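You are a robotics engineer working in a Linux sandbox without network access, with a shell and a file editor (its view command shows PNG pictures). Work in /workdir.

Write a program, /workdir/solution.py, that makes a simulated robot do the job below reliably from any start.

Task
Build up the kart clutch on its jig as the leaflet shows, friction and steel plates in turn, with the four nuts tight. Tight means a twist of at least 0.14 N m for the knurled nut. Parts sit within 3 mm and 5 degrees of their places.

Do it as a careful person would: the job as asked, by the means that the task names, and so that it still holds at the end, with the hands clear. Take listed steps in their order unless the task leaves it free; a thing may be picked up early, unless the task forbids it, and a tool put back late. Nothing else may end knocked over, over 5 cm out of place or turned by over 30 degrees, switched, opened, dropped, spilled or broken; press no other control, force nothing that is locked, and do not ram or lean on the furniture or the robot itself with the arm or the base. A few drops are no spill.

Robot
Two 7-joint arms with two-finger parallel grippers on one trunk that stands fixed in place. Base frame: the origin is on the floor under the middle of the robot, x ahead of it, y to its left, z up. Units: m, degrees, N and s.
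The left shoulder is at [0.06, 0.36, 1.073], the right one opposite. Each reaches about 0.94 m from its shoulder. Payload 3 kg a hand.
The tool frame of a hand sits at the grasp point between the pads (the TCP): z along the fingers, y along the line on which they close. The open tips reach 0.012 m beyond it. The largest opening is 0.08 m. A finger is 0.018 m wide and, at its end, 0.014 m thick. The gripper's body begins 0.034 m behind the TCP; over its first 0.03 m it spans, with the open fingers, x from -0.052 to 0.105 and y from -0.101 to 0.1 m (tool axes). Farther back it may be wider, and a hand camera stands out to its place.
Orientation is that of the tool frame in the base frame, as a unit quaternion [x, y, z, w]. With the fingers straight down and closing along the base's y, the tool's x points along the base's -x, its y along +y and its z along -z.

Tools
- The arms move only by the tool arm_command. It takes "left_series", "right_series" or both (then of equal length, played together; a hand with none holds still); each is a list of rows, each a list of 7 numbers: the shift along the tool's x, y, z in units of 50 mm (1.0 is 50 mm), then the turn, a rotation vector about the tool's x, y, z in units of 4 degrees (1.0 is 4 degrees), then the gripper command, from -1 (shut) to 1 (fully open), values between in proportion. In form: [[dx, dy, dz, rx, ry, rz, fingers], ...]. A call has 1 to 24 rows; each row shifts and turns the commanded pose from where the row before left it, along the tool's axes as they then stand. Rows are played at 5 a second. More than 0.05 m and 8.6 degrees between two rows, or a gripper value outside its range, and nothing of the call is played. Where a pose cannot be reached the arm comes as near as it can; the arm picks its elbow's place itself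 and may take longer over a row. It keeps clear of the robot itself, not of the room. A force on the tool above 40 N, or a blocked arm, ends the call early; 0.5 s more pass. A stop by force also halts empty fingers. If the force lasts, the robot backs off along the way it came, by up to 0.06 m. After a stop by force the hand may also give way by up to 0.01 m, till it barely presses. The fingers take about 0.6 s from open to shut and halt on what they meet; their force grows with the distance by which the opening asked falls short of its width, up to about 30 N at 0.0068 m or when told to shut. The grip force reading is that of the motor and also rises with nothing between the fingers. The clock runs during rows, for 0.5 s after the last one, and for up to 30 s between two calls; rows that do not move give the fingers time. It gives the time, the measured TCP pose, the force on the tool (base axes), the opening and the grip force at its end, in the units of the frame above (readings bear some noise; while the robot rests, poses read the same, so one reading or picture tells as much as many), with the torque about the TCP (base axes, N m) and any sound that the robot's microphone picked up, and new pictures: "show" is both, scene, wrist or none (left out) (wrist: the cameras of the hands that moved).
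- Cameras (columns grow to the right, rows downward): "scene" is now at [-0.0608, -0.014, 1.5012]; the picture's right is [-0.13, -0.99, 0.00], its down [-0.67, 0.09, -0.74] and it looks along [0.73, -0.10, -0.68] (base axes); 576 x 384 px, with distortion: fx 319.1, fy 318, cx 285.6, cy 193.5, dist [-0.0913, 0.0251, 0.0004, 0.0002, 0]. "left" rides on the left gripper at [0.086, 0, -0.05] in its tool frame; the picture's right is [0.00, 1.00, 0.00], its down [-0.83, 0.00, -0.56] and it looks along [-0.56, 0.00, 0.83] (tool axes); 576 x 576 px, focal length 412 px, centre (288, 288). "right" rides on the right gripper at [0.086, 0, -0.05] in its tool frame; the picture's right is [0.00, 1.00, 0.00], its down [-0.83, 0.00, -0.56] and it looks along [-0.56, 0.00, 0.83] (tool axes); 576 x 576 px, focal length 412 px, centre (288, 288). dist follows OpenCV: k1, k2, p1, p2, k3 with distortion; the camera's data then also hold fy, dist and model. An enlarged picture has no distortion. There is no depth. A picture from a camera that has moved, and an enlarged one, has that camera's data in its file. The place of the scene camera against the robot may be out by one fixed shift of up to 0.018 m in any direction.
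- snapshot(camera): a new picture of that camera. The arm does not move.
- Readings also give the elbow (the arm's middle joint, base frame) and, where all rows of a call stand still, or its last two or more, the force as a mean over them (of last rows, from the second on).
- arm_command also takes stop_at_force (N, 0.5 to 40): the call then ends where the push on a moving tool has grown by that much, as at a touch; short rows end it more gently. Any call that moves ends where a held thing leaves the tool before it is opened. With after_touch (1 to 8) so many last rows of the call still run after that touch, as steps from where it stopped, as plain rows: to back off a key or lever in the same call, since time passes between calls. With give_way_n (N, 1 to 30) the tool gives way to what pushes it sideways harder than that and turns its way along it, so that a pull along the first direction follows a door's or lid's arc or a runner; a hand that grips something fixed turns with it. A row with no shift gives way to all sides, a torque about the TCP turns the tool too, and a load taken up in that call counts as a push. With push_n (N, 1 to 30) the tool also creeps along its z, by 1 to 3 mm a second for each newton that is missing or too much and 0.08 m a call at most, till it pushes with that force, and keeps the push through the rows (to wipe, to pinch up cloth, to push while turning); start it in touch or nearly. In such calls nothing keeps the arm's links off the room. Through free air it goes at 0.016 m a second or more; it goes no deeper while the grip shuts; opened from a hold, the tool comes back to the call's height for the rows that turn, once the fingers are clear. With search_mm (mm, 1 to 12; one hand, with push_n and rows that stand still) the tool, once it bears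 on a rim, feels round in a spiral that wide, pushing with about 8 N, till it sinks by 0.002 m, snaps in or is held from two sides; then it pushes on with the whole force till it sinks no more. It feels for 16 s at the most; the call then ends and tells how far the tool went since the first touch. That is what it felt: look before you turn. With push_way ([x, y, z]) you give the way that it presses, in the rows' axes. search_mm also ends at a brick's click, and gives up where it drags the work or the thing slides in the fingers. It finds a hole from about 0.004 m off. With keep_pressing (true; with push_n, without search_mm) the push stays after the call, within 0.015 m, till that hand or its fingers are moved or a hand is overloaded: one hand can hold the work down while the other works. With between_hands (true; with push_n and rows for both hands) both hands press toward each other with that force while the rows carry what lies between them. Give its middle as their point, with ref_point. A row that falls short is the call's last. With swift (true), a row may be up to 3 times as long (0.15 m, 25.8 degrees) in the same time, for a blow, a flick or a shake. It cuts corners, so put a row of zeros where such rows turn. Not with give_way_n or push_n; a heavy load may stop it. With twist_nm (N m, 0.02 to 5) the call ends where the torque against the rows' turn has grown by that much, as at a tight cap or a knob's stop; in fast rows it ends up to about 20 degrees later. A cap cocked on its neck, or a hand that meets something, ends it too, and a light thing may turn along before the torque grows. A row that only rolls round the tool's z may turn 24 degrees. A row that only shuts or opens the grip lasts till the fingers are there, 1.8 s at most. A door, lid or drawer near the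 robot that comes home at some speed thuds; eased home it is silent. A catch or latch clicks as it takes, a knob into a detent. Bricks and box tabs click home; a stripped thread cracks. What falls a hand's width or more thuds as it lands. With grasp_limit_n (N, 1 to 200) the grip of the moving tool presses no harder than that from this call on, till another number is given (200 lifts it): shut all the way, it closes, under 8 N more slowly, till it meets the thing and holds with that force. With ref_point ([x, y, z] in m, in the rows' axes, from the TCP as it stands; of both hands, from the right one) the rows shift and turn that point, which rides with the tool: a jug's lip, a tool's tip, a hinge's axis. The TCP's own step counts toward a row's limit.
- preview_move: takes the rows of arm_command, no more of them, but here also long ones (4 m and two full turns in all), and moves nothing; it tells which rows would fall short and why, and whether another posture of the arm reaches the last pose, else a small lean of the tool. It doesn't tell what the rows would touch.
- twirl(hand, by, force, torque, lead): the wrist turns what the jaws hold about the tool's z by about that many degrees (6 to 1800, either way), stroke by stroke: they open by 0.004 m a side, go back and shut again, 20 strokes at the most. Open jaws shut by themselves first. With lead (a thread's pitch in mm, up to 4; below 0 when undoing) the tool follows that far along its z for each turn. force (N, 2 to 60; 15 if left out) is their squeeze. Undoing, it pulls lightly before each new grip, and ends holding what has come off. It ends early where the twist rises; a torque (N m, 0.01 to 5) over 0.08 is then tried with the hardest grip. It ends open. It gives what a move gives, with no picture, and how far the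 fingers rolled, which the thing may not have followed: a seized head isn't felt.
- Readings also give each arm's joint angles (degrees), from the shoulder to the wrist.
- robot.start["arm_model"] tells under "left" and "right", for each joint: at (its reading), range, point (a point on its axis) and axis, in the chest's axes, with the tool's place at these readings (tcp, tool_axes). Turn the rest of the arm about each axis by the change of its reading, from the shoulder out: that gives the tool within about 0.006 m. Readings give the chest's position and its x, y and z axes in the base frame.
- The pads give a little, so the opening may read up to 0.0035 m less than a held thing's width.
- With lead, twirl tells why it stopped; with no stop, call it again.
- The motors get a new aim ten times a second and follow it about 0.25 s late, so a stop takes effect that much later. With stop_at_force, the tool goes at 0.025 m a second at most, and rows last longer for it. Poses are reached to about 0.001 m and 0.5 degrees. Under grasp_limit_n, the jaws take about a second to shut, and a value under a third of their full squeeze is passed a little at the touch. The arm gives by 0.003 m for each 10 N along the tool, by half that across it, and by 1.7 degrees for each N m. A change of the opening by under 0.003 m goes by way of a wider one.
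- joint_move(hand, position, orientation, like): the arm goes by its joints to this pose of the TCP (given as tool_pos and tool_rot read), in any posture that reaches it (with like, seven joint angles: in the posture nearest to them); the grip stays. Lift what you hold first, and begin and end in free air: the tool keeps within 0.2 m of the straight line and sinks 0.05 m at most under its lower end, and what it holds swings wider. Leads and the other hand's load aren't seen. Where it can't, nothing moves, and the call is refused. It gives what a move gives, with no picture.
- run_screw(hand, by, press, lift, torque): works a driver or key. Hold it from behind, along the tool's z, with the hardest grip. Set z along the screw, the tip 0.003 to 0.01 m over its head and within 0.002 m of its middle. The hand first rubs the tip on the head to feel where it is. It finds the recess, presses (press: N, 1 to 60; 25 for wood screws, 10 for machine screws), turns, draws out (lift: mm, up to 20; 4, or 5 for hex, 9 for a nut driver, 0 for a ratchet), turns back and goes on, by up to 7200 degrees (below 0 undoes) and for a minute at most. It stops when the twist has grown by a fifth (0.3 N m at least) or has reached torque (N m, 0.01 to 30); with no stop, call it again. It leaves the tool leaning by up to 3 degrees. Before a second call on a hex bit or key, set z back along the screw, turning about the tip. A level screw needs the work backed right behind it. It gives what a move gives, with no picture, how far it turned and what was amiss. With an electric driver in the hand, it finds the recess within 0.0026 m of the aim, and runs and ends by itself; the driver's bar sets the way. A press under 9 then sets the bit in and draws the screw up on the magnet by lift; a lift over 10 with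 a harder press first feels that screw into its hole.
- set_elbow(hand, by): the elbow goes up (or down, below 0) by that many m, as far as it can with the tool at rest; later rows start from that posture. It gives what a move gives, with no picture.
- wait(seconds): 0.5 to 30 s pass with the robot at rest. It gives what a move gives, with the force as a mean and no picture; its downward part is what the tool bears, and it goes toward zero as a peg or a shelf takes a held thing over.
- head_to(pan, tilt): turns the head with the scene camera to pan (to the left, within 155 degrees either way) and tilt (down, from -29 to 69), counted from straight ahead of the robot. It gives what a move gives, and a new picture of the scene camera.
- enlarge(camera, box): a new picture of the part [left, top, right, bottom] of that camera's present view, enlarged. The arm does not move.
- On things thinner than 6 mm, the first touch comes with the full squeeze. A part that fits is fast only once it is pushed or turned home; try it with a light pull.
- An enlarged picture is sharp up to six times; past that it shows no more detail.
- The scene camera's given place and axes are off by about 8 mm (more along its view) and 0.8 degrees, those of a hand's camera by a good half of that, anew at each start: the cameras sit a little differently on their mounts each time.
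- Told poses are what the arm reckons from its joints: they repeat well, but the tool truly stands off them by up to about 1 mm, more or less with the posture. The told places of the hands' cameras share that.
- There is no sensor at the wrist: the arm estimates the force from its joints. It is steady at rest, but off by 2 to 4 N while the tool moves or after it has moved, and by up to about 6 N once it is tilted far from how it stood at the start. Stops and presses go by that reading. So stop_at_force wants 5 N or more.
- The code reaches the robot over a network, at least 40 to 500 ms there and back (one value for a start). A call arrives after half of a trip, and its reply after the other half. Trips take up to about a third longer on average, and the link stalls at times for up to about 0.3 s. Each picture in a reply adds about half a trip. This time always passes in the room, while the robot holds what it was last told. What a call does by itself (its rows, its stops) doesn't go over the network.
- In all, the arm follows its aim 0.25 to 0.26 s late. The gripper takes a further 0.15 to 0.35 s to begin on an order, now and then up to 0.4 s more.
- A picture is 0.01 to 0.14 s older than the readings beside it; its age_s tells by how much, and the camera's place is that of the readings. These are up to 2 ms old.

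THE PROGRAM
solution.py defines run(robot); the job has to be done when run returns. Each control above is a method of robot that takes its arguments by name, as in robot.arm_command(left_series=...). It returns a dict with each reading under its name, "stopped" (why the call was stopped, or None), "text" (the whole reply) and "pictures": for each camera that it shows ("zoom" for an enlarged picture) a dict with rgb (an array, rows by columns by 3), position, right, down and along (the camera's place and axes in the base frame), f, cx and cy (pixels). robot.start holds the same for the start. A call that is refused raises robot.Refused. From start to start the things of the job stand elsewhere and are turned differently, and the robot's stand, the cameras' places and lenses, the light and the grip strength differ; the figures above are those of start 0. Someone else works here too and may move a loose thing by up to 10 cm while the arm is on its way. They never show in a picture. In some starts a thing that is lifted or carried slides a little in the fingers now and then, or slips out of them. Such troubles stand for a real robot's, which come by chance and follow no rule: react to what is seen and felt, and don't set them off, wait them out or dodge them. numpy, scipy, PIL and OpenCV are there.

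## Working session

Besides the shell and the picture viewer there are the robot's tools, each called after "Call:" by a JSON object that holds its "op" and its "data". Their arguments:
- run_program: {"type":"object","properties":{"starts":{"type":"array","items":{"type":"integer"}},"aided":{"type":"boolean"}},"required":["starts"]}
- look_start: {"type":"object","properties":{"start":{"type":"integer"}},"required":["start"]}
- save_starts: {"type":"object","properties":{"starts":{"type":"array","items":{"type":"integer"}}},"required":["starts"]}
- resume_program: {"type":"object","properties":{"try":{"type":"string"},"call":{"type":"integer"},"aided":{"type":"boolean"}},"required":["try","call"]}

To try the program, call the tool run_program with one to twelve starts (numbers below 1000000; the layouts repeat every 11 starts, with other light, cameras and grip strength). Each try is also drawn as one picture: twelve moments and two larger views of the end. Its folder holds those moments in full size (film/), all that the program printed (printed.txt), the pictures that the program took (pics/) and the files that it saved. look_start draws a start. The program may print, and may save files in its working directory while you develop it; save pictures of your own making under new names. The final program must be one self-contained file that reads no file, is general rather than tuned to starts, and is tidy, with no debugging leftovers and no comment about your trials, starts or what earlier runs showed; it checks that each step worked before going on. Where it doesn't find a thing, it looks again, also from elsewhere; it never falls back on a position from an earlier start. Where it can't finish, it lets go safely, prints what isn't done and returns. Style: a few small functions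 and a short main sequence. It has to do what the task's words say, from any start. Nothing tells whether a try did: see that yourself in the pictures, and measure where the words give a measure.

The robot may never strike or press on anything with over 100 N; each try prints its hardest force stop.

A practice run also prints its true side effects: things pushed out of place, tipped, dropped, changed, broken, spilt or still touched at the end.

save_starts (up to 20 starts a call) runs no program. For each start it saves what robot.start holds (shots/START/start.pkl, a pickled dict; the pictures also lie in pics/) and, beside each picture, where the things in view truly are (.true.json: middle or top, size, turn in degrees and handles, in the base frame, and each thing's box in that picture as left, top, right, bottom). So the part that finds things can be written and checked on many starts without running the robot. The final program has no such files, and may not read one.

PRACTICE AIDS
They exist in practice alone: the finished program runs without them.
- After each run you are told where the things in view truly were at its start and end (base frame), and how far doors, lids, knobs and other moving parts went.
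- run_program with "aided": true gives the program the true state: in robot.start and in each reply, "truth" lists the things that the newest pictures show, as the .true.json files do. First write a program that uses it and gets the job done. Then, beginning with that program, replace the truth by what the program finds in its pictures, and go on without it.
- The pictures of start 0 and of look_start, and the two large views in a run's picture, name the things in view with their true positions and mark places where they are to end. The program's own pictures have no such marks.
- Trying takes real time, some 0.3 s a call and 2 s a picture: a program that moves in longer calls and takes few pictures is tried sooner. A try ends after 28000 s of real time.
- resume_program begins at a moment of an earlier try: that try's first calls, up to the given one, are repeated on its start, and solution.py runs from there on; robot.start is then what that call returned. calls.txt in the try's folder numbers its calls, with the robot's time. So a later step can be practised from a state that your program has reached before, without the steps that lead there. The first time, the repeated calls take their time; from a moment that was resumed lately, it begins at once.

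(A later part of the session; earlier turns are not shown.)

```bash
cd /workdir && cat src/f_handling.py
```

```text
# ---------------------------------------------------------------- taking and placing

@dataclass
class Grip:
    """How a kind of part is held. Heights count from its underside."""
    width: float         # the opening of the fingers on it
    tip: float           # the height of the fingertips
    middle: float        # the height of the middle of the contact
    yaw: float = 0.0     # the tool's yaw against the part's
    at: tuple = (0, 0)   # where on the part, seen from above
    room: float = 12.0   # how much wider the fingers stand before they grip; below 0 for a grip from inside

    def tool(self, lean):
        """The tool's pose in the part's frame."""
        cos, sin, _ = heading(lean)
        rise = self.tip + TIP * cos + 9 * abs(sin)
        return level((*self.at, 0), self.yaw) @ tool_pose(((self.middle - rise) * sin / cos, 0, rise), 0, lean)


GRIPS = {SLEEVE: Grip(24.2, 5, 12), BASKET: Grip(5.8, 27, 37, yaw=22.5, at=58.8 * heading(-67.5)[:2], room=15),
         WASHER: Grip(34.5, -1, 1.5), HUB: Grip(64.5, 25, 34, yaw=45), FRICTION: Grip(53, -2, 1.5, room=-11),
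         STEEL: Grip(52, -2, 1, room=-13), PUSHER: Grip(8.6, 13, 17), BEARING: Grip(24.8, 1.5, 5),
         PRESSURE: Grip(33.4, 6.5, 12), SPRING: Grip(16, 14, 21, room=10), NUT: Grip(20.5, 2, 7, room=10)}
FAR_GRIPS = {SLEEVE: [GRIPS[SLEEVE], Grip(24.2, 11.5, 15, room=10)],
             HUB: [Grip(9.5, 25, 35, yaw=yaw, at=POSTS[0], room=10) for yaw in (15, 45, 75)],
             PRESSURE: [Grip(33.4, 6.5, 12, yaw=yaw) for yaw in range(0, 90, 15)]}
LEANS, FAR_LEANS = (0, 4, 7, 10, 14, 18), (0, 7, 14, 21, 28, 35, -14, -21, -28, -35, -42)
OFFSETS = [(0, 0, 0), (0, 0, 0), (-0.7, 0, 0), (0.7, 0, 0), (0, 0.7, 0), (0, -0.7, 0)]  # of the tries at lowering a part
RIGHTING_LEAN = 50    # between the fingers and the axis of a part that is to be stood up


@dataclass
class Plan:
    """How a part is to be moved: with what grip, from which pose and to which."""
    arm: Arm
    thing: Thing
    grip: Grip
    lean: float
    start: np.ndarray
    end: np.ndarray
    merit: float


def clearance(points, things):
    near = [thing for thing in things
            if np.linalg.norm(points[:, :2] - thing.pose[:2, 3], axis=1).min() < thing.shape.radius + 10]
    return min([thing.distance(points).min() for thing in near], default=10.0)


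def merit_of(bench, arm, thing, where, grip, lean, future=()):
    """How well the hand gets at a part in this pose; None if it does not."""
    tool, hand = where @ grip.tool(lean), hand_points(grip.width + max(grip.room, 0))
    points = carry(raised(tool, 2), hand)
    lowest, body = points[:, 2].min() - 2 - bench.z, points[hand[:, 2] < -25, 2].min() - bench.z
    if not arm.reaches(tool) or lowest < -4 or body < (16 if tilt_of(where) < 3 else 6):
        return None
    room = clearance(points, [other for other in (*bench.loose, *bench.built, bench.jig, *future) if other is not thing])
    soft = clearance(points, [stand for stand in bench.stands if stand.shape is RAILS or apart(stand.pose, where) > 30])
    comfort = min(arm.slack(tool), 20) / 6 - abs(arm.wrist_turn(tool) - 47 * arm.sign) / 120 - abs(tool[2, 1]) * 10
    return min(room, 6) + min(soft, 3) + 2 * min(lowest, 0) + comfort if room > 1 else None


def best_of(poses, *grasp):
    """The pose that is best gripped, with its merit; None if there is none."""
    bench, arm, thing, *rest = grasp
    options = [(merit_of(bench, arm, thing, where, *rest), where) for where in poses]
    return max((option for option in options if option[0] is not None), key=lambda option: option[0], default=None)


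def alike(shape, where):
    """The poses at which a part looks the same."""
    start = where if shape.period or tilt_of(where) < 1 else spun(where, bearing_of(-where[2, :2]))
    return [spun(start, angle) for angle in np.arange(0, 360, shape.period or 15)]


def make_plan(bench, arms, things, end, grips, leans, start=None):
    """The best way of taking one of the parts to the end pose, from where it lies or from `start`; or None."""
    plans = []
    for arm, thing, grip, lean in itertools.product(arms, things, grips, leans):
        take = best_of(alike(thing.shape, thing.pose if start is None else start), bench, arm, thing, grip, lean)
        put = take and best_of(alike(thing.shape, end), bench, arm, thing, grip, lean)
        if put:
            merit = take[0] + put[0] - abs(lean) / (5 if grip.tip > 0 else 1.5)
            plans.append(Plan(arm, thing, grip, lean, take[1], put[1], merit))
    return max(plans, key=lambda plan: plan.merit, default=None)


def holds(arm):
    """Whether something keeps the fingers from going all the way."""
    return 2.5 < arm.gap < 76 and abs(arm.gap - arm.asked_gap) > 2.5


def hover(bench, plan):
    """Goes over the part and corrects the plan's start by a last look at it."""
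    arm, shape = plan.arm, plan.thing.shape
    tool = plan.start @ plan.grip.tool(plan.lean)
    tops = [thing.middle[2] + thing.shape.height / 2 for thing in bench.loose]
    arm.asked_gap = min(2 * shape.radius + 25, 80)
    height = max(max(tops) + 8, plan.thing.middle[2] + shape.height / 2 + 30) + hand_depth(tool)
    bench.travel(arm, raised(tool, height - tool[2, 3]), settle=2)
    view = arm.close_up(plan.thing, 16, bench.built)
    found = locate(view, shape, plan.start, 6)
    keep(view, [found]); note("hover", desc(found), found.pose[:3, 3] - plan.start[:3, 3], truth(arm, shape))
    if found.score < 0.42:
        raise Setback(f"the {shape.name} is not where it was")
    turn = yaw_of(inverse(found.pose) @ plan.start)
    plan.start = spun(found.pose, turn - (wrap(turn, shape.period) if shape.period else 0))


def pick(bench, plan):
    """Grips the part. Returns its pose in the tool frame."""
    arm, shape, grip = plan.arm, plan.thing.shape, plan.grip
    note("PICK", shape.name, arm.side, "lean", plan.lean, "merit", plan.merit, "yaws", *[round(yaw_of(w @ grip.tool(plan.lean) @ DOWN)) for w in (plan.start, plan.end)], "tilt", tilt_of(plan.start))
    try:
        hover(bench, plan)
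    finally:
        bench.loose.remove(plan.thing)
    tool = plan.start @ grip.tool(plan.lean)
    up = (0, 0, 1) - tool[2, 1] * tool[:3, 1]
    arm.asked_gap = grip.width + grip.room
    arm.line_up(shifted(tool, up * (shape.height - grip.tip + 3 + shape.radius * heading(tilt_of(plan.start))[1])))
    arm.feel(tool)
    if arm.pose[2, 3] > tool[2, 3] + 3.5:
        raise Setback(f"the fingers met something beside the {shape.name}")
    arm.set_gap(0 if grip.room > 0 else 80)
    note("shut", arm.gap, arm.reading("gripper_force"), arm.pose[:3, 3] - tool[:3, 3], arm.force)
    if abs(arm.gap - grip.width) > (2.5 if grip.room > 0 else 5):
        arm.set_gap(grip.width + grip.room)
        raise Setback(f"the fingers missed the {shape.name}")
    held = inverse(arm.pose) @ plan.start
    held[1, 3] = inverse(grip.tool(plan.lean))[1, 3]
    return held


def look_in_hand(plan, held):
    """A picture of the part in the fingers, where it may have slid or tipped, and the part as it shows there."""
    arm, shape, guess = plan.arm, plan.thing.shape, plan.arm.pose @ held
    if not holds(arm):
        raise Setback(f"the {shape.name} slipped out of the fingers")
    view, fits = arm.close_up(Thing(shape, guess), 22), []
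    for tip in (0, -4, 4, -9, 9, -15, 15):
        prior = nudged(guess, np.r_[0, 0, 0, tip * arm.pose[:3, 1]])
        found = search(view, shape, [prior], lattice((0.6, 0.6, 8), 0.3), 0.3)
        fits.append(refine([view], shape, found, (0.9, 0.9, 2.5, 2, 2, 2 * bool(shape.period)), prior, 0.6))
        if fits[0].score > 0.52:
            break
    seen = max(fits, key=lambda fit: fit.score + 0.04 * (fit is fits[0]))
    keep(view, [seen]); note("in hand", desc(seen), seen.pose[:3, 3] - guess[:3, 3], turn_of(seen.pose @ inverse(guess)), truth(arm, shape))
    if seen.score < 0.33:
        raise Setback(f"the {shape.name} sits badly in the fingers")
    return view, seen


def aim(bench, view, end, guide):
    """The end pose, set right by where the shaft or stud under it shows in the picture."""
    guess = level((*end[:2, 3], bench.z), yaw_of(bench.jig.pose))
    found = search(view, guide, [guess], lattice((2.2, 2.2, 0), 0.25), 0.25)
    found = refine([view], guide, found, (0.8, 0.8, 0.35, 0, 0, 0), guess, 0.5)
    note("aim", guide.name, found.score, found.pose[:3, 3] - guess[:3, 3])
    return shifted(end, (found.pose[:3, 3] - guess[:3, 3]) * (found.score > 0.4))


def bring_over(bench, plan, held, where):
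    tool = where @ inverse(held)
    bench.travel(plan.arm, raised(tool, bench.safe_height() - where[2, 3]), tool[2, 3] - where[2, 3], settle=2)


def lower(bench, plan, held, entry, slack, guide):
    """Carries the part over and lowers it to within `slack` of the end pose. `entry` is where it must be in line."""
    arm = plan.arm
    for offset in OFFSETS:
        bring_over(bench, plan, held, plan.end)
        view, seen = look_in_hand(plan, held)
        held = inverse(arm.pose) @ seen.pose
        view.blind += [seen]
        tool = shifted(aim(bench, view, plan.end, guide) if guide else plan.end, offset) @ inverse(held)
        arm.line_up(raised(tool, entry + 2))
        arm.feel(raised(tool, -0.5))
        note("lowered", arm.pose[:3, 3] - tool[:3, 3], arm.force)
        if arm.pose[2, 3] < tool[2, 3] + slack and holds(arm):
            return held
    raise Setback(f"the {plan.thing.shape.name} did not go into its place")


def let_go(plan, gap=None):
    plan.arm.set_gap(gap or plan.grip.width + plan.grip.room)
    plan.arm.move(raised(plan.arm.pose, 45), 120)
    plan.arm.set_gap(80)


def back_off(arm):
    """Frees the fingers from whatever they are still on, and rises."""
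    if holds(arm):
        arm.set_gap(arm.gap + (5 if arm.asked_gap < arm.gap else -11))
    arm.asked_gap = arm.gap
    arm.move(raised(arm.pose, 30), 100)


def transfer(bench, plan, entry, slack, guide=None):
    """Takes the part and lowers it to the plan's end, still held. If that fails, it is put back where it lay."""
    held = pick(bench, plan)
    try:
        return lower(bench, plan, held, entry, slack, guide)
    except Setback:
        if holds(plan.arm):
            bring_over(bench, plan, held, plan.start)
            plan.arm.feel(raised(plan.start @ inverse(held), -2))
            let_go(plan)
        raise


def relay_plan(bench, thing, end, leans):
    """The best way, with either hand, to a place from where the right hand can build the part in; or None."""
    grip, arms = GRIPS[thing.shape], [bench.left, bench.right]
    for places in bench.free_places(thing):
        useful = (place for place in places if make_plan(bench, [bench.right], [thing], end, [grip], leans, place))
        plans = (make_plan(bench, arms, [thing], place, FAR_GRIPS.get(thing.shape, [grip]), FAR_LEANS) for place in useful)
        plans = list(itertools.islice(filter(None, plans), 3))
        if plans:
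            return max(plans, key=lambda plan: plan.merit - apart(plan.start, plan.end) / 150)
    return None


def righting_plan(bench, thing):
    """A way to take a part that lies on its side and to set it down so steeply that it falls on its end; or None."""
    shape, axis, middle = thing.shape, bearing_of(thing.pose[:2, 2]), thing.shape.height / 2
    grip = Grip(GRIPS[shape].width, middle - 1.2 - 0.84 * shape.radius, middle)
    starts = [shape.resting(thing.middle - (0, 0, shape.radius), yaw, 90) for yaw in (axis, axis + 180)]
    tilt = 0.7 * bearing_of((middle, shape.radius))
    ends = [shape.resting(place[:3, 3], yaw, tilt) for place in bench.free_places(thing)[1][:12] for yaw in (-60, 0, 60)]
    for arm in (bench.right, bench.left):
        take, put = (best_of(poses, bench, arm, thing, grip, RIGHTING_LEAN) for poses in (starts, ends))
        if take and put:
            return Plan(arm, thing, grip, RIGHTING_LEAN, take[1], put[1], take[0] + put[0])
    return None


def rearrange(bench, thing, end, leans):
    """Stands up or brings nearer a part that the right hand cannot build in from how it lies."""
    fallen = tilt_of(thing.pose) > 65
    plan = righting_plan(bench, thing) if fallen else relay_plan(bench, thing, end, leans)
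    if not plan:
        raise Setback(f"the {thing.shape.name} is out of reach")
    if plan.arm is bench.left:
        bench.park(bench.right)
    try:
        transfer(bench, plan, 3, 3)
        let_go(plan)
    finally:
        if plan.arm is bench.left:
            bench.park(bench.left)
    if fallen:
        bench.survey(thing.shape)
    else:
        bench.loose.append(Thing(thing.shape, plan.end))
```

```bash
cd /workdir && cat src/g_nuts.py src/h_main.py; ls dev; cat dev/mk.sh dev/head.py
```

```text
# ---------------------------------------------------------------- the nuts

PITCH = 1.0           # of the studs' thread
THREAD = 6.0          # how far a nut runs down it
NUT_GAP = 25.5        # an opening that frees a nut and still passes its neighbours
TIGHT = 0.14          # N m
OVERTURN = 170.0      # how far the hand turns on once the nut resists that much


def stroke_range(arm, axis, lean):
    """The yaws between which the hand can turn a nut without leaving its reach; None if there are none."""
    def reaches(yaw):
        return arm.reaches(level(axis, yaw) @ GRIPS[NUT].tool(lean))

    ahead = arm.azimuth(axis)
    ends = [list(itertools.takewhile(reaches, ahead + np.arange(0, limit, 2 * np.sign(limit)))) for limit in (-98, 194)]
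    return (ends[0][-1], ends[1][-1]) if ends[0] else None


def nut_lean(arm, axis):
    """The least lean that gives the hand a good stroke on this stud."""
    for lean in (0, 10, 12, 15, 18):
        stroke = stroke_range(arm, axis, lean)
        if stroke and stroke[1] - stroke[0] > 105:
            return lean
    raise Missing("a stud is out of reach")


def screw_down(plan, axis, seat):
    """Turns a nut that sits on its stud at `axis`, stroke by stroke, until it resists and the pads slide round it."""
    arm = plan.arm
    low, high = stroke_range(arm, np.r_[axis[:2], seat], plan.lean)
    per_row, turned, resisted = (18 if plan.lean else 24), 0.0, 0.0

    def tool(yaw, turned):
        return level((*axis[:2], max(axis[2] - turned / 360 * PITCH, seat)), yaw) @ plan.grip.tool(plan.lean)

    def yaw_now():
        return arm.wrist_turn(arm.pose) + arm.azimuth(axis) - 47 * arm.sign

    def arc(start, end, step):
        """Poses round the stud; going forward, they follow the nut down."""
        yaws = np.linspace(start, end, int(np.ceil(abs(end - start) / step)) + 1)
        return [tool(yaw, turned + max(start - yaw, 0)) for yaw in yaws]

    def resists():
        arm.set_gap(0)
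        if abs(arm.gap - plan.grip.width) > 2.5:
            raise Setback("a nut has left its stud")
        stops = [arm.play(arc(yaw_now(), yaw_now() - 15, 5), twist_nm=TIGHT) for _ in range(3)]
        note("test", round(turned), stops, arm.gap)
        return sum(stops) >= 2

    while resisted < OVERTURN:
        if turned > 360 * (THREAD / PITCH + 5):
            raise Setback("a nut does not get tight")
        tight = turned > 360 * THREAD / PITCH + 90 and (resisted or resists())
        start = yaw_now()
        poses = arc(start, min(low, start - 5), per_row)
        arm.play([poses[0], *poses, poses[-1]], [0] * len(poses) + [NUT_GAP], swift=True)
        turned += start - yaw_now()
        resisted += (start - yaw_now()) * bool(tight)
        note("stroke", round(turned), arm.pose[:3, 3] - tool(yaw_now(), turned)[:3, 3], arm.force, arm.gap)
        if resisted < OVERTURN:
            arm.play([arm.pose] + arc(yaw_now(), high, 22)[1:], swift=True)

# ---------------------------------------------------------------- the job

ATTEMPTS = 8


@dataclass
class Step:
    """A part and its place on the jig. Heights are those of its underside over the bench."""
    shape: Shape
    seat: float
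    entry: float           # where it has to be in line
    release: float = 0.0   # where the hand stops lowering it, if that is not its seat
    slack: float = 4.5     # from how much higher it still finds its way by itself
    guide: Shape = None    # what it goes over, if that shows beside the held part
    at: tuple = (0, 0)


STEPS = [Step(SLEEVE, 22, 54, slack=20, guide=SHAFT), Step(BASKET, 22, 54), Step(WASHER, 40, 54, slack=12, guide=SHAFT),
         Step(HUB, 43, 54),
         *(Step(shape, seat, 69, 63.5) for shape, seat in zip([FRICTION, STEEL] * 3, (46.9, 50.2, 52.5, 55.7, 58.1))),
         Step(PUSHER, 52.8, 61), Step(BEARING, 65, 73), Step(PRESSURE, 61.4, 88),
         *(Step(SPRING, 66.4, 88, guide=STUD, at=POSTS[k]) for k in (0, 3, 1, 2)),
         *(Step(NUT, 93.8, 103, 93.8 + THREAD, 1.3, STUD, POSTS[k]) for k in (0, 2, 3, 1))]


def seat_of(bench, step):
    """Where the part belongs: friction plates go by the basket, all that comes after the hub by the hub."""
    guide = BASKET if step.shape is FRICTION else HUB
    base = next((thing.pose for thing in bench.built if thing.shape is guide), bench.jig.pose)
    yaw = yaw_of(bench.jig.pose) + wrap(yaw_of(base) - yaw_of(bench.jig.pose), guide.period)
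    return level((*base[:2, 3], bench.z), yaw) @ level((*step.at, step.seat))


def goal_of(bench, step):
    """The pose at which the part is let go, and the leans that the hand may have there."""
    end = raised(seat_of(bench, step), step.release and step.release - step.seat)
    if step.shape is NUT:
        return end, [nut_lean(bench.right, end[:3, 3])]
    return end, LEANS[1:4] if step.shape in (FRICTION, STEEL) else LEANS


def crowded(bench, thing):
    """Whether the hand could not get at a small part well once the clutch stands beside it."""
    if thing.shape is SLEEVE or thing.shape.radius > 20 or apart(thing.pose, bench.jig.pose) > 130:
        return False
    clutch = [Thing(step.shape, seat_of(bench, step)) for step in STEPS if step.shape in (BASKET, HUB)]
    takes = [best_of(alike(thing.shape, thing.pose), bench, bench.right, thing, GRIPS[thing.shape], lean, clutch)
             for lean in LEANS[:4]]
    return not any(take and take[0] > 8 for take in takes)


def clear_jig(bench):
    """Moves away the parts that stand too close to the jig."""
    for _ in range(ATTEMPTS):
        thing = next((thing for thing in bench.loose if crowded(bench, thing)), None)
        if thing is None:
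            return
        try:
            rearrange(bench, thing, *goal_of(bench, next(step for step in STEPS if step.shape is thing.shape)))
        except Setback as trouble:
            print(f"Looking again, as {trouble}.")
            note("SETBACK", trouble)
            back_off(bench.right)
            bench.survey(thing.shape)


def find_on_clutch(bench, step):
    """The part of this step if it shows at or over its seat, else None. Follows up how basket and hub have turned."""
    shape, seat = step.shape, seat_of(bench, step)
    view = bench.right.look(carry(bench.jig.pose, (0, 0, max(step.seat, 45))), 140)
    fingers = view.blind
    view.blind = fingers + bench.built + [bench.jig]
    turned = [spun(raised(seat, 18), angle) for angle in ((0, -4, 4) if shape.period else (0,))]
    starts = seat, search(view, shape, turned, lattice((0.8, 0.8, 20), 0.4), 0.4)
    fits = [refine([view], shape, start, (0.5, 0.5, 2, 1.5, 1.5, 3 * bool(shape.period)), raised(seat, start[2, 3] - seat[2, 3]))
            for start in starts]
    found = max(fits, key=lambda fit: fit.score + 0.08 * (fit is fits[0]))
    note("seat", desc(found), found.pose[:3, 3] - seat[:3, 3], [round(float(t.score), 2) for t in fits], shows_colour(view, found), truth(bench.right, shape))
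    keep(view, [found])
    if found.score < 0.42 or not shows_colour(view, found):
        return None
    for thing in bench.built:
        if thing.shape in (BASKET, HUB):
            view.blind = fingers + [other for other in bench.built + [found] if other is not thing]
            again = refine([view], thing.shape, thing.pose, (0.4, 0.4, 0.05, 0.1, 0.1, 2), start=1.5)
            note("  again", desc(again), again.pose[:3, 3] - thing.pose[:3, 3])
            thing.pose = again.pose if again.score > 0.3 else thing.pose
    return found


def is_seated(bench, step, found):
    return found is not None and abs(found.pose[2, 3] - bench.z - step.seat) < 2.2 and tilt_of(found.pose) < 3


def look_again(bench, step):
    """Looks for the part of this step on the clutch, from two sides."""
    for yaw in (0, 45):
        bench.right.asked_gap = 80
        bench.travel(bench.right, tool_pose(carry(bench.jig.pose, (-15, 0, max(step.seat, 60) + 60)), yaw), settle=2)
        found = find_on_clutch(bench, step)
        if found:
            return found
    return None


def choose_plan(bench, step):
    """A plan for a part of this step, which is first stood up or brought nearer if need be."""
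    end, leans = goal_of(bench, step)
    for _ in range(4):
        things = bench.find(step.shape)
        upright = [thing for thing in things if tilt_of(thing.pose) <= 65]
        plan = make_plan(bench, [bench.right], upright, end, [GRIPS[step.shape]], leans)
        if plan:
            return plan
        rearrange(bench, things[0], end, leans)
    raise Setback(f"the {step.shape.name} is out of reach")


def fit(bench, step):
    """Fetches one part and builds it in."""
    plan, is_nut = choose_plan(bench, step), step.shape is NUT
    if is_nut and apart(plan.start, plan.end) < 2 and plan.start[2, 3] < plan.end[2, 3] + step.slack:
        held = pick(bench, plan)
    else:
        held = transfer(bench, plan, bench.z + step.entry - plan.end[2, 3], step.slack, step.guide)
    if is_nut:
        screw_down(plan, (plan.arm.pose @ held)[:3, 3], bench.z + step.seat)
    let_go(plan, NUT_GAP if is_nut else None)


def build_in(bench, step):
    """Fits a part and checks it. After a setback it looks where the part has got to and goes on from there."""
    for _ in range(ATTEMPTS):
        finished = step.shape is not NUT
        try:
            fit(bench, step)
            finished, found = True, find_on_clutch(bench, step)
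            if not is_seated(bench, step, found):
                raise Setback(f"the {step.shape.name} does not show in its seat")
        except Setback as trouble:
            print(f"Looking again, as {trouble}.")
            note("SETBACK", trouble)
            back_off(bench.right)
            found = look_again(bench, step)
        if finished and is_seated(bench, step, found):
            return bench.built.append(found)
        bench.survey(step.shape, strays=[found] if found else [])
    raise Setback(f"the {step.shape.name} could not be built in")


def run(robot):
    robot = Counted(robot)
    bench = Bench(robot)
    try:
        bench.park(bench.left)
        bench.measure_jig()
        bench.calibrate_left()
        bench.survey()
        bench.note_stands()
        clear_jig(bench)
        checkpoint(bench, "0")
        for step in STEPS:
            build_in(bench, step)
            checkpoint(bench, str(len(bench.built)))
        print("The clutch is built up and its four nuts are tight.")
    except (Setback, Missing, robot.Refused) as trouble:
        print(f"Stopped, as {trouble}. Not done:", ", ".join(step.shape.name for step in STEPS[len(bench.built):]))
    bench.park(bench.right)

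base0.py
brief.py
ed.py
freefit.py
head.py
ks.py
lib.py
meas.py
mk.sh
mk2.py
nutstat.py
plans.py
shaft.py
show.py
stud.py
t0.py
t1.py
t_steps.py
t_survey.py
#!/bin/bash
# usage: mk.sh tail.py [checkpoint.pkl]
cd /workdir; cat src/*.py dev/head.py "$1" > solution.py
if [ -n "$2" ]; then echo "STATE='$(base64 -w0 $2)'" >> solution.py; python3 -c "import pickle;print('resume at call',pickle.load(open('$2','rb'))['calls'])"; fi
python3 -m py_compile solution.py && date
import pickle, time, base64
np.set_printoptions(precision=2, suppress=True, linewidth=200)
T0=time.time(); CALLS=[0]; KEPT=[0]; CLOCK=[0]; TRUTH=[None]; LOG=[None]
def note(*a):
    print(f'[{CALLS[0]} {CLOCK[0]:.0f}s w{time.time()-T0:.0f}]',*[round(float(x),2) if isinstance(x,(float,np.floating)) else x for x in a], flush=True, file=LOG[0] or LOG.__setitem__(0,open('log.txt','w')) or LOG[0])
def desc(t): return f'{t.shape.name} {t.pose[:3,3].round(2)} yaw {yaw_of(t.pose):.1f} tilt {tilt_of(t.pose):.1f} q {t.score:.2f}'
def truth(arm,shape,near=None):
    t=TRUTH[0]
    if not t: return ''
    t=t['things'] if isinstance(t,dict) else t
    c=[x for x in t if x['name']==shape.name]
    if not c: return 'T?'
    x=min(c,key=lambda x:np.linalg.norm(np.array(x['centre'])*1000-(near or arm).pose[:3,3]))
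    return f"T{[round(v*1000) for v in x['centre'][:2]+x['foot_top_z']]} y{x['yaw']} t{x['tilt']}"
def keep_survey(b,seen):
    if len(b.stands): pickle.dump(dict(views=[freeze(v) for v in b.views],seen=[pack(t) for t,v in seen],truth=TRUTH[0]),open(f's{CALLS[0]:04d}_{len(seen)}.pkl','wb'))
def keep(view,things,**extra):
    im=np.clip(view.rgb*1.3,0,255).astype(np.uint8)
    for t in things:
        e=edges_in_view(view,t.shape,t.pose)
        for u in view.project(carry(t.pose,e[:,:3])):
            if np.abs(u).max()<2000: cv2.circle(im,tuple(int(round(x)) for x in u*16),16,(255,0,255),-1,cv2.LINE_AA,4)
    KEPT[0]+=1
    cv2.imwrite(f'k{CALLS[0]:04d}_{KEPT[0]:03d}.jpg',im[...,::-1])
    pickle.dump(dict(told=view.told,camera=view.camera,rgb=view.rgb,f=view.focal,centre=view.centre,things=[pack(t) for t in things],
                     blind=[pack(t) for t in view.blind[1:]],tool=view.blind[0].pose if view.blind else None,gap=LASTGAP[0],truth=TRUTH[0],**extra),open(f'k{CALLS[0]:04d}_{KEPT[0]:03d}.pkl','wb'))
LASTGAP=[None]
class Counted:
    def __init__(s,r): s._r=r; s.start=r.start; s.Refused=r.Refused
    def __getattr__(s,n):
        f=getattr(s._r,n)
        def g(**k):
            CALLS[0]+=1
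            r=f(**k)
            CLOCK[0]=r.get('clock',CLOCK[0]); TRUTH[0]=r.get('truth') or TRUTH[0]
            if 'right_grip_width' in r: LASTGAP[0]=(r['left_grip_width']*1000,r['right_grip_width']*1000)
            t=r.get('text','')
            for w in ('out of reach','thud','crack','click','posture'):
                if w in t: note('TEXT',n,t[max(0,t.index(w)-100):t.index(w)+100].replace('\n',' | ')); break
            return r
        return g
def pack(t): return (t.shape.name,t.pose,t.score)
def unpack(p):
    return Thing([v for v in globals().values() if isinstance(v,Shape) and v.name==p[0]][0],p[1],p[2])
def freeze(v):
    if isinstance(v,Thing): return ('Thing',pack(v))
    if isinstance(v,View): return ('View',dict(told=v.told,camera=v.camera,png=cv2.imencode('.jpg',v.rgb,[1,92])[1],f=v.focal,centre=v.centre))
    if isinstance(v,list): return [freeze(x) for x in v]
    return v
def thaw(v):
    if isinstance(v,tuple) and len(v)==2 and isinstance(v[0],str) and v[0]=='Thing': return unpack(v[1])
    if isinstance(v,tuple) and len(v)==2 and isinstance(v[0],str) and v[0]=='View': return review(dict(v[1],rgb=cv2.imdecode(v[1]['png'],1)))
    if isinstance(v,list): return [thaw(x) for x in v]
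    return v
def checkpoint(b,name,**extra):
    st=dict(calls=CALLS[0],extra=extra,bench={k:freeze(v) for k,v in vars(b).items() if k not in('left','right','robot')},
            arms={s:{k:freeze(v) for k,v in vars(getattr(b,s)).items() if k not in('robot','reply')} for s in('left','right')})
    pickle.dump(st,open(f'ck_{name}.pkl','wb')); note('CK',name)
def restore(robot,cls):
    st=pickle.loads(base64.b64decode(STATE)); CALLS[0]=st['calls']
    b=cls.__new__(cls); vars(b).update({k:thaw(v) for k,v in st['bench'].items()}); b.robot=robot
    for s in('left','right'):
        a=Arm.__new__(Arm); vars(a).update({k:thaw(v) for k,v in st['arms'][s].items()}); a.robot=robot; a.reply=robot.start; setattr(b,s,a)
    return b,st['extra']
def review(d):
    t=d['told']
    return View(dict(right=t[:3,0],down=t[:3,1],along=t[:3,2],position=t[:3,3]/1000,rgb=d['rgb'],f=d['f'],cx=d['centre'][0]+.5,cy=d['centre'][1]+.5),inverse(t)@d['camera'])
```

```bash
cd /workdir && cat dev/lib.py dev/brief.py dev/ed.py dev/mk2.py dev/t_steps.py dev/ks.py; grep -n "def spot" -A45 src_020/c_vision.py; grep -n "def locate" -A22 src_020/c_vision.py; ls runs
```

```text
import glob, json, pickle, os, sys, time
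sys.path.insert(0,'/workdir/dev')
from show import sheet
exec(''.join(open(f).read() for f in sorted(glob.glob('/workdir/src/*.py'))+['/workdir/dev/head.py']))
def load(run,n):
    f=[x for x in glob.glob(f'/workdir/runs/{run}*/pics/{n:03d}_*.png')][0]
    p={k:(np.array(v) if isinstance(v,list) else v) for k,v in json.load(open(f[:-4]+'.json')).items()}
    p['rgb']=cv2.imread(f)[...,::-1].copy(); return p
def kept(f):
    d=pickle.load(open(f,'rb')); v=review(d)
    side=0 if (inverse(d['tool'])@d['told'])[0,3]>0 and d.get('side')=='left' else 1
    v.blind=[Thing(Shape('fingers',0,0,[],[block(*b) for b in hand_boxes(d['gap'][side])[4:]]),d['tool'])]+[unpack(p) for p in d['blind']]
    return v,[unpack(p) for p in d['things']]
def draw(view,things,gain=1.3,k=1):
    im=np.clip(view.rgb*gain,0,255).astype(np.uint8)
    if k!=1: im=cv2.resize(im,None,fx=k,fy=k,interpolation=cv2.INTER_CUBIC)
    for t in things:
        e=edges_in_view(view,t.shape,t.pose)
        for u in view.project(carry(t.pose,e[:,:3])):
            if np.abs(u).max()<2000: cv2.circle(im,tuple(int(round(x)) for x in ((u+.5)*k-.5)*16),12,(255,0,255),-1,cv2.LINE_AA,4)
    return im
import sys,re,glob
for f in sorted(glob.glob(f'/workdir/runs/{sys.argv[1]}*/log.txt')):
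    full=len(sys.argv)>2
    print('==',f.split('/')[-2]); out=[]; odd=False
    def flush():
        if out and (full or odd): print(' '.join(out))
    for l in open(f):
        m=re.match(r'\[(\d+) (\d+)s w\d+\] (.*)',l); t=m.group(3) if m else l.strip()
        v=re.findall(r'\[([^\]]*)\]',t); q=re.search(r' q (\S+)',t); tl=re.search(r'tilt (\S+)',t)
        if t.startswith('PICK'):
            flush(); odd=False; out=[m.group(1),re.sub(r'knurled |clutch | merit.*|ight|eft| lean','',t[5:])]
        elif t.startswith('hover'):
            d=[float(x) for x in v[1].split()]; out.append('h'+q.group(1)); 
            if float(q.group(1))<0.5 or max(map(abs,d))>3: odd=True; out.append(str(d))
        elif t.startswith('shut'): out.append('gap'+t.split()[1])
        elif t.startswith('in hand'):
            out.append('i'+q.group(1)+' dz'+v[1].split()[2]+' t'+tl.group(1)); odd|=float(q.group(1))<0.45 or abs(float(v[1].split()[2]))>1.8 or float(tl.group(1))>2.5
        elif t.startswith('lowered') or t.startswith('searched'):
            out.append(t[:3].upper()+'('+','.join(v[0].split())+') F'+v[1].split()[2]); odd|=float(v[0].split()[2])>1.9
        elif t.startswith('seat'):
            out.append('s'+q.group(1)+' dz'+v[1].split()[2]+' t'+tl.group(1)); odd|=float(q.group(1))<0.48 or abs(float(v[1].split()[2]))>1.4 or float(tl.group(1))>2 or 'False' in t
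        elif t.startswith('aim'): out.append('A'+t.split()[2]+'('+','.join(v[0].split())+')'); odd|=float(t.split()[2])<0.4
        elif t.startswith('examined'): out.append('\n    X '+re.sub(r' +',' ',t[9:])); odd=True
        elif t.startswith('SETBACK'): out.append('<<'+t[8:70]+'>>'); odd=True
        elif t.startswith('line'): out.append('lu')
        elif t.startswith('test'): out.append('{'+t.split()[1]+''.join(x.strip()[0] for x in v[0].split(','))+'}'); odd|=v[0].count('True')<2
        elif t.startswith(('stroke','CK','  again','calib','jig')): pass
        elif t.startswith('survey'):
            out.append('S'+t.split()[1]); odd|=t.split()[1]!='20'
        elif t.startswith('TEXT'): out.append('TEXT:'+t[-45:]); odd=True
        elif t.startswith('The clutch is'): flush(); out=[]; print('DONE')
        else: out.append('<<'+t[:110]+'>>'); odd=True
    flush()
    print('  ',open(f[:-7]+'printed.txt').read().strip().split('\n')[-1][:160] if glob.glob(f[:-7]+'printed.txt') else '')
def sub(f,a,b):
    f='/workdir/src/'+f; s=open(f).read(); assert s.count(a)==1,(f,a,s.count(a)); open(f,'w').write(s.replace(a,b))
def between(f,a,b,new):
    f='/workdir/src/'+f; s=open(f).read(); i=s.index(a); j=s.index(b,i+1) if b else len(s); open(f,'w').write(s[:i]+new+s[j:])
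# usage: mk2.py tail.py run:ck[:call[:param]] ...   builds solution.py with several checkpoints, chosen by the clock
import sys,glob,base64,pickle,py_compile,os
src=''.join(open(f).read() for f in sorted(glob.glob('/workdir/src/*.py'))+['/workdir/dev/head.py',sys.argv[1]])
states=[]
for a in sys.argv[2:]:
    run,ck,*rest=a.split(':'); raw=open(f'/workdir/runs/{run}/ck_{ck}.pkl','rb').read()
    call=int(rest[0]) if rest and rest[0] else pickle.loads(raw)['calls']
    clock=[float(l.split()[1]) for l in open(f'/workdir/runs/{run}/calls.txt') if l.split()[0]==str(call)][0]
    states.append((clock,call,rest[1] if len(rest)>1 else '',base64.b64encode(raw).decode())); print(run,'call',call,'clock',clock)
src+=f'\nSTATES={states!r}\n'+'''
def resume(robot):
    global STATE
    clock,call,param,STATE=min(STATES,key=lambda s:abs(s[0]-robot.start['clock']))
    robot=Counted(robot); b,_=restore(robot,Bench); CALLS[0]=call; TRUTH[0]=robot.start.get('truth')
    return b,param
'''
open('/workdir/solution.py','w').write(src); py_compile.compile('/workdir/solution.py',doraise=True)

def run(robot):
    bench,param=resume(robot)
    try:
        for step in STEPS[len(bench.built):int(param)]:
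            build_in(bench, step)
            checkpoint(bench, str(len(bench.built)))
        print('steps done')
    except (Setback, Missing) as trouble:
        print('Stopped',trouble)
import sys,glob,cv2
sys.path.insert(0,'/workdir/dev')
from show import sheet
run=sys.argv[1]; lo=int(sys.argv[2]) if len(sys.argv)>2 else 0; hi=int(sys.argv[3]) if len(sys.argv)>3 else 99999
size=int(sys.argv[4]) if len(sys.argv)>4 else 480
fs=[f for f in sorted(glob.glob(f'/workdir/runs/{run}*/k*.jpg')) if lo<=int(f.split('/')[-1][1:5])<=hi]
print(len(fs))
sheet([cv2.imread(f)[...,::-1] for f in fs],'/workdir/tmp/a.png',min(len(fs),1920//size),size,[f.split('/')[-1] for f in fs])
205:def spot(view, shape, z):
206-    """The parts of one kind that may be standing at height z on the bench, anywhere in a picture."""
207-    step, found = 0.08 * shape.radius ** 0.8 + 0.8, []
208-    corners = view.on_level(grid([0, view.rgb.shape[1]], [0, view.rgb.shape[0]]), z)[:, :2]
209-    low, high = np.maximum(corners.min(0), view.eye[:2] - 520), np.minimum(corners.max(0), view.eye[:2] + 520)
210-    tile = grid(span(35, step), span(35, step), [0])
211-    for middle in grid(np.arange(low[0], high[0] + 35, 70), np.arange(low[1], high[1] + 35, 70), [z]):
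212-        colour = colour_share(view, shape.colour, middle + tile, shape.face)
213-        places, colour = tile[colour > 0.45], colour[colour > 0.45]
214-        if len(places):
215-            on_bench = colour_share(view, "bench", middle + places, (shape.radius + 22, 0)) > 0.2
216-            edges = edges_in_view(view, shape, level(middle)) if on_bench.any() else []
217-            if len(edges) > 10:
218-                scores = match(view, edges[::1 + len(edges) // 90], level(middle), places[on_bench], step)
219-                scores *= 0.3 + colour[on_bench]
220-                found += [(scores[k], middle + places[on_bench][k]) for k in np.argsort(-scores)[:30]]
221-    places = []
222-    for score, place in sorted(found, key=lambda entry: -entry[0]):
223-        if score > 0.35 and all(np.linalg.norm(place - other) > 1.3 * shape.radius for other in places):
224-            places.append(place)
225-    things = [locate(view, shape, level(place), 1.5 * step) for place in places[:KIT[shape] + 2]]
226-    for thing in things:
227-        thing.score *= 0.4 + 0.6 * colour_share(view, shape.colour, thing.pose[:3, 3], shape.face)[0]
228-    return things
229-
230-
231-def rails_under(view, plate):
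232-    """The wooden rails on which a plate lies."""
233-    bars = grid(span(66, 2), (-30, 30), [0])
234-    frames = [level(plate.pose[:3, 3], yaw) for yaw in range(0, 180, 2)]
235-    bare = [colour_mask(sample(view.rgb, view.project(carry(frame, bars))), "bench").mean() for frame in frames]
236-    return Thing(RAILS, raised(frames[np.argmin(bare)], -RAILS.height))
237-
238-
239-def label_corners(view, z):
240-    """The corner pixels of the jig's yellow label, in the order of LABEL, and its rough pose; or None."""
241-    red, green, blue = np.moveaxis(view.rgb.astype(np.float32), -1, 0)
242-    mask = (green > 1.45 * blue + 8) & (red > 0.92 * green) & (red < 1.4 * green)
243-    for contour in cv2.findContours(mask.astype(np.uint8), cv2.RETR_EXTERNAL, cv2.CHAIN_APPROX_NONE)[0]:
244-        if len(contour) < 60 or not view.inside(contour[:, 0]).all():
245-            continue
246-        box = cv2.minAreaRect(view.on_level(contour[:, 0], z)[:, :2].astype(np.float32))
247-        if abs(max(box[1]) - 90) < 12 and abs(min(box[1]) - 13.5) < 5:
248-            loop = np.c_[cv2.boxPoints(box), np.full(4, z)]
249-            long = max(np.diff(loop[:3], axis=0), key=np.linalg.norm)
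250-            axes = level(loop.mean(0), wrap(bearing_of(long) - 90, 180))
196:def locate(view, shape, guess, reach):
197-    """The part standing level within `reach` of the guess, at any turn."""
198-    step = 0.06 * shape.radius ** 0.8 + 0.4
199-    turns = [(0, 0, yaw) for yaw in np.arange(0, shape.period or 1, 3.0)]
200-    found = search(view, shape, guess, (reach, reach, 0), step, turns[::len(turns) // 3 + 1])
201-    found = search(view, shape, found, (2 * step, 2 * step, 0), step / 2, turns)
202-    return refine([view], shape, found, (9, 9, 0, 0, 0, 9 * bool(shape.period)), start=step)
203-
204-
205-def spot(view, shape, z):
206-    """The parts of one kind that may be standing at height z on the bench, anywhere in a picture."""
207-    step, found = 0.08 * shape.radius ** 0.8 + 0.8, []
208-    corners = view.on_level(grid([0, view.rgb.shape[1]], [0, view.rgb.shape[0]]), z)[:, :2]
209-    low, high = np.maximum(corners.min(0), view.eye[:2] - 520), np.minimum(corners.max(0), view.eye[:2] + 520)
210-    tile = grid(span(35, step), span(35, step), [0])
211-    for middle in grid(np.arange(low[0], high[0] + 35, 70), np.arange(low[1], high[1] + 35, 70), [z]):
212-        colour = colour_share(view, shape.colour, middle + tile, shape.face)
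213-        places, colour = tile[colour > 0.45], colour[colour > 0.45]
214-        if len(places):
215-            on_bench = colour_share(view, "bench", middle + places, (shape.radius + 22, 0)) > 0.2
216-            edges = edges_in_view(view, shape, level(middle)) if on_bench.any() else []
217-            if len(edges) > 10:
218-                scores = match(view, edges[::1 + len(edges) // 90], level(middle), places[on_bench], step)
002_start1
003_start0
004_start0
005_start0
006_start0
007_start0
008_start0
009_start3
009_start4
010_start0
011_start0
012_start0
013_start0
014_start0
015_start0
016_start0
017_start0
018_start0
019_start1
019_start3
019_start7
019_start9
020_start11
020_start12
020_start13
020_start14
020_start15
020_start16
020_start17
020_start18
020_start19
020_start20
020_start21
020_start24
021_start15
022_start18
```

```bash
cd /workdir && ls runs/020_start11 | grep -v '^k0' | head -50; cat dev/t_survey.py; ls runs/022_start18 runs/021_start15; ls shots | head -40; cat dev/plans.py
```

```text
calls.txt
ck_0.pkl
ck_1.pkl
film
film.png
pics
printed.txt
solution.py
def run(robot):
    b=Bench(robot)
    b.park(b.left); b.measure_jig(); t=time.time(); b.survey(); note('cpu',time.time()-t, b.right.reply['clock'])
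    b.park(b.right); b.calibrate(b.left); note(b.left.reply['clock'])
runs/021_start15:
calls.txt
ck_3.pkl
film
film.png
k0101_001.jpg
k0101_001.pkl
k0104_002.jpg
k0104_002.pkl
k0106_003.jpg
k0106_003.pkl
k0114_004.jpg
k0114_004.pkl
k0117_005.jpg
k0117_005.pkl
k0126_006.jpg
k0126_006.pkl
k0132_007.jpg
k0132_007.pkl
log.txt
pics
printed.txt
s0112.pkl
solution.py

runs/022_start18:
calls.txt
ck_3.pkl
film
film.png
k0109_001.jpg
k0109_001.pkl
k0112_002.jpg
k0112_002.pkl
k0114_003.jpg
k0114_003.pkl
k0122_004.jpg
k0122_004.pkl
k0124_005.jpg
k0124_005.pkl
k0126_006.jpg
k0126_006.pkl
k0130_007.jpg
k0130_007.pkl
k0137_008.jpg
k0137_008.pkl
k0146_009.jpg
k0146_009.pkl
k0152_010.jpg
k0152_010.pkl
k0158_011.jpg
k0158_011.pkl
log.txt
pics
printed.txt
s0120.pkl
solution.py
0
1
10
2
3
4
5
6
7
8
9
# offline check that each part of each layout has a plan
exec(open('/workdir/dev/lib.py').read())
class R: pass
byname={s.name:s for s in KIT}
def colour_share(view,colour,at,circle):
    p=at+ring(*circle[0],count=12)[:,:3]
    ok=(p[:,0]>570)&(p[:,0]<1000)&(p[:,1]>-660)&(p[:,1]<320)
    for t in b.loose+b.stands+[b.jig]:
        ok&=t.distance(p+(0,0,t.pose[2,3]-740+1))>0
    return [ok.mean()]
for s in map(int,sys.argv[1:]):
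    r=R(); r.start=pickle.load(open(f'/workdir/shots/{s}/start.pkl','rb')); b=Bench(r); b.z=740; b.jig=Thing(JIG,level((835,-170,740)))
    b.views=[View(r.start['pictures']['right'])]
    for c in ('scene','right','left'):
        for t in json.load(open(f'/workdir/shots/{s}/pics/000_{c}.true.json'))['things']:
            if t['name'] in byname:
                sh=byname[t['name']]; p=level((*np.array(t['centre'][:2])*1000,740+sh.stand),t['yaw'])
                if all(apart(p,o.pose)>5 for o in b.loose):
                    b.loose.append(Thing(sh,p))
                    if sh.stand: b.stands.append(Thing(RAILS,level((*p[:2,3],740),t['yaw'])) if sh.radius>50 else Thing(STAND,level((*p[:2,3],740))))
    out=[]; t0=time.time()
    def rearrange(b,th,end,leans):
        q=relay_plan(b,th,end,leans)
        if not q: out.append(f'<{th.shape.name} NONE>'); b.loose.remove(th); return
        out.append(f'<{th.shape.name[:9]} {q.arm.side[0]}{q.lean}/{q.merit:.0f} d{apart(q.start,q.end):.0f}>'); th.pose=q.end
    b.survey=lambda *a:None
    for k in range(4): b.loose.append(Thing(NUT,level((600,-80-60*k,740))))
    clear_jig(b); out.append('|')
    for step in STEPS:
        shape=step.shape; end,leans=goal_of(b,step)
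        for _ in range(2):
            p=make_plan(b,[b.right],b.find(shape),end,[GRIPS[shape]],leans)
            if p: break
            rearrange(b,b.find(shape)[0],end,leans)
        out.append(f"{shape.name.split()[-1 if shape.name[-2:]!='te' else 0][:4]}"+(f'{p.lean}/{p.merit:.0f}' if p else 'NONE')); b.loose.remove(p.thing if p else b.find(shape)[0])
        b.built.append(Thing(shape,seat_of(b,step)))
    print(s,' '.join(out),round(time.time()-t0),flush=True)
```

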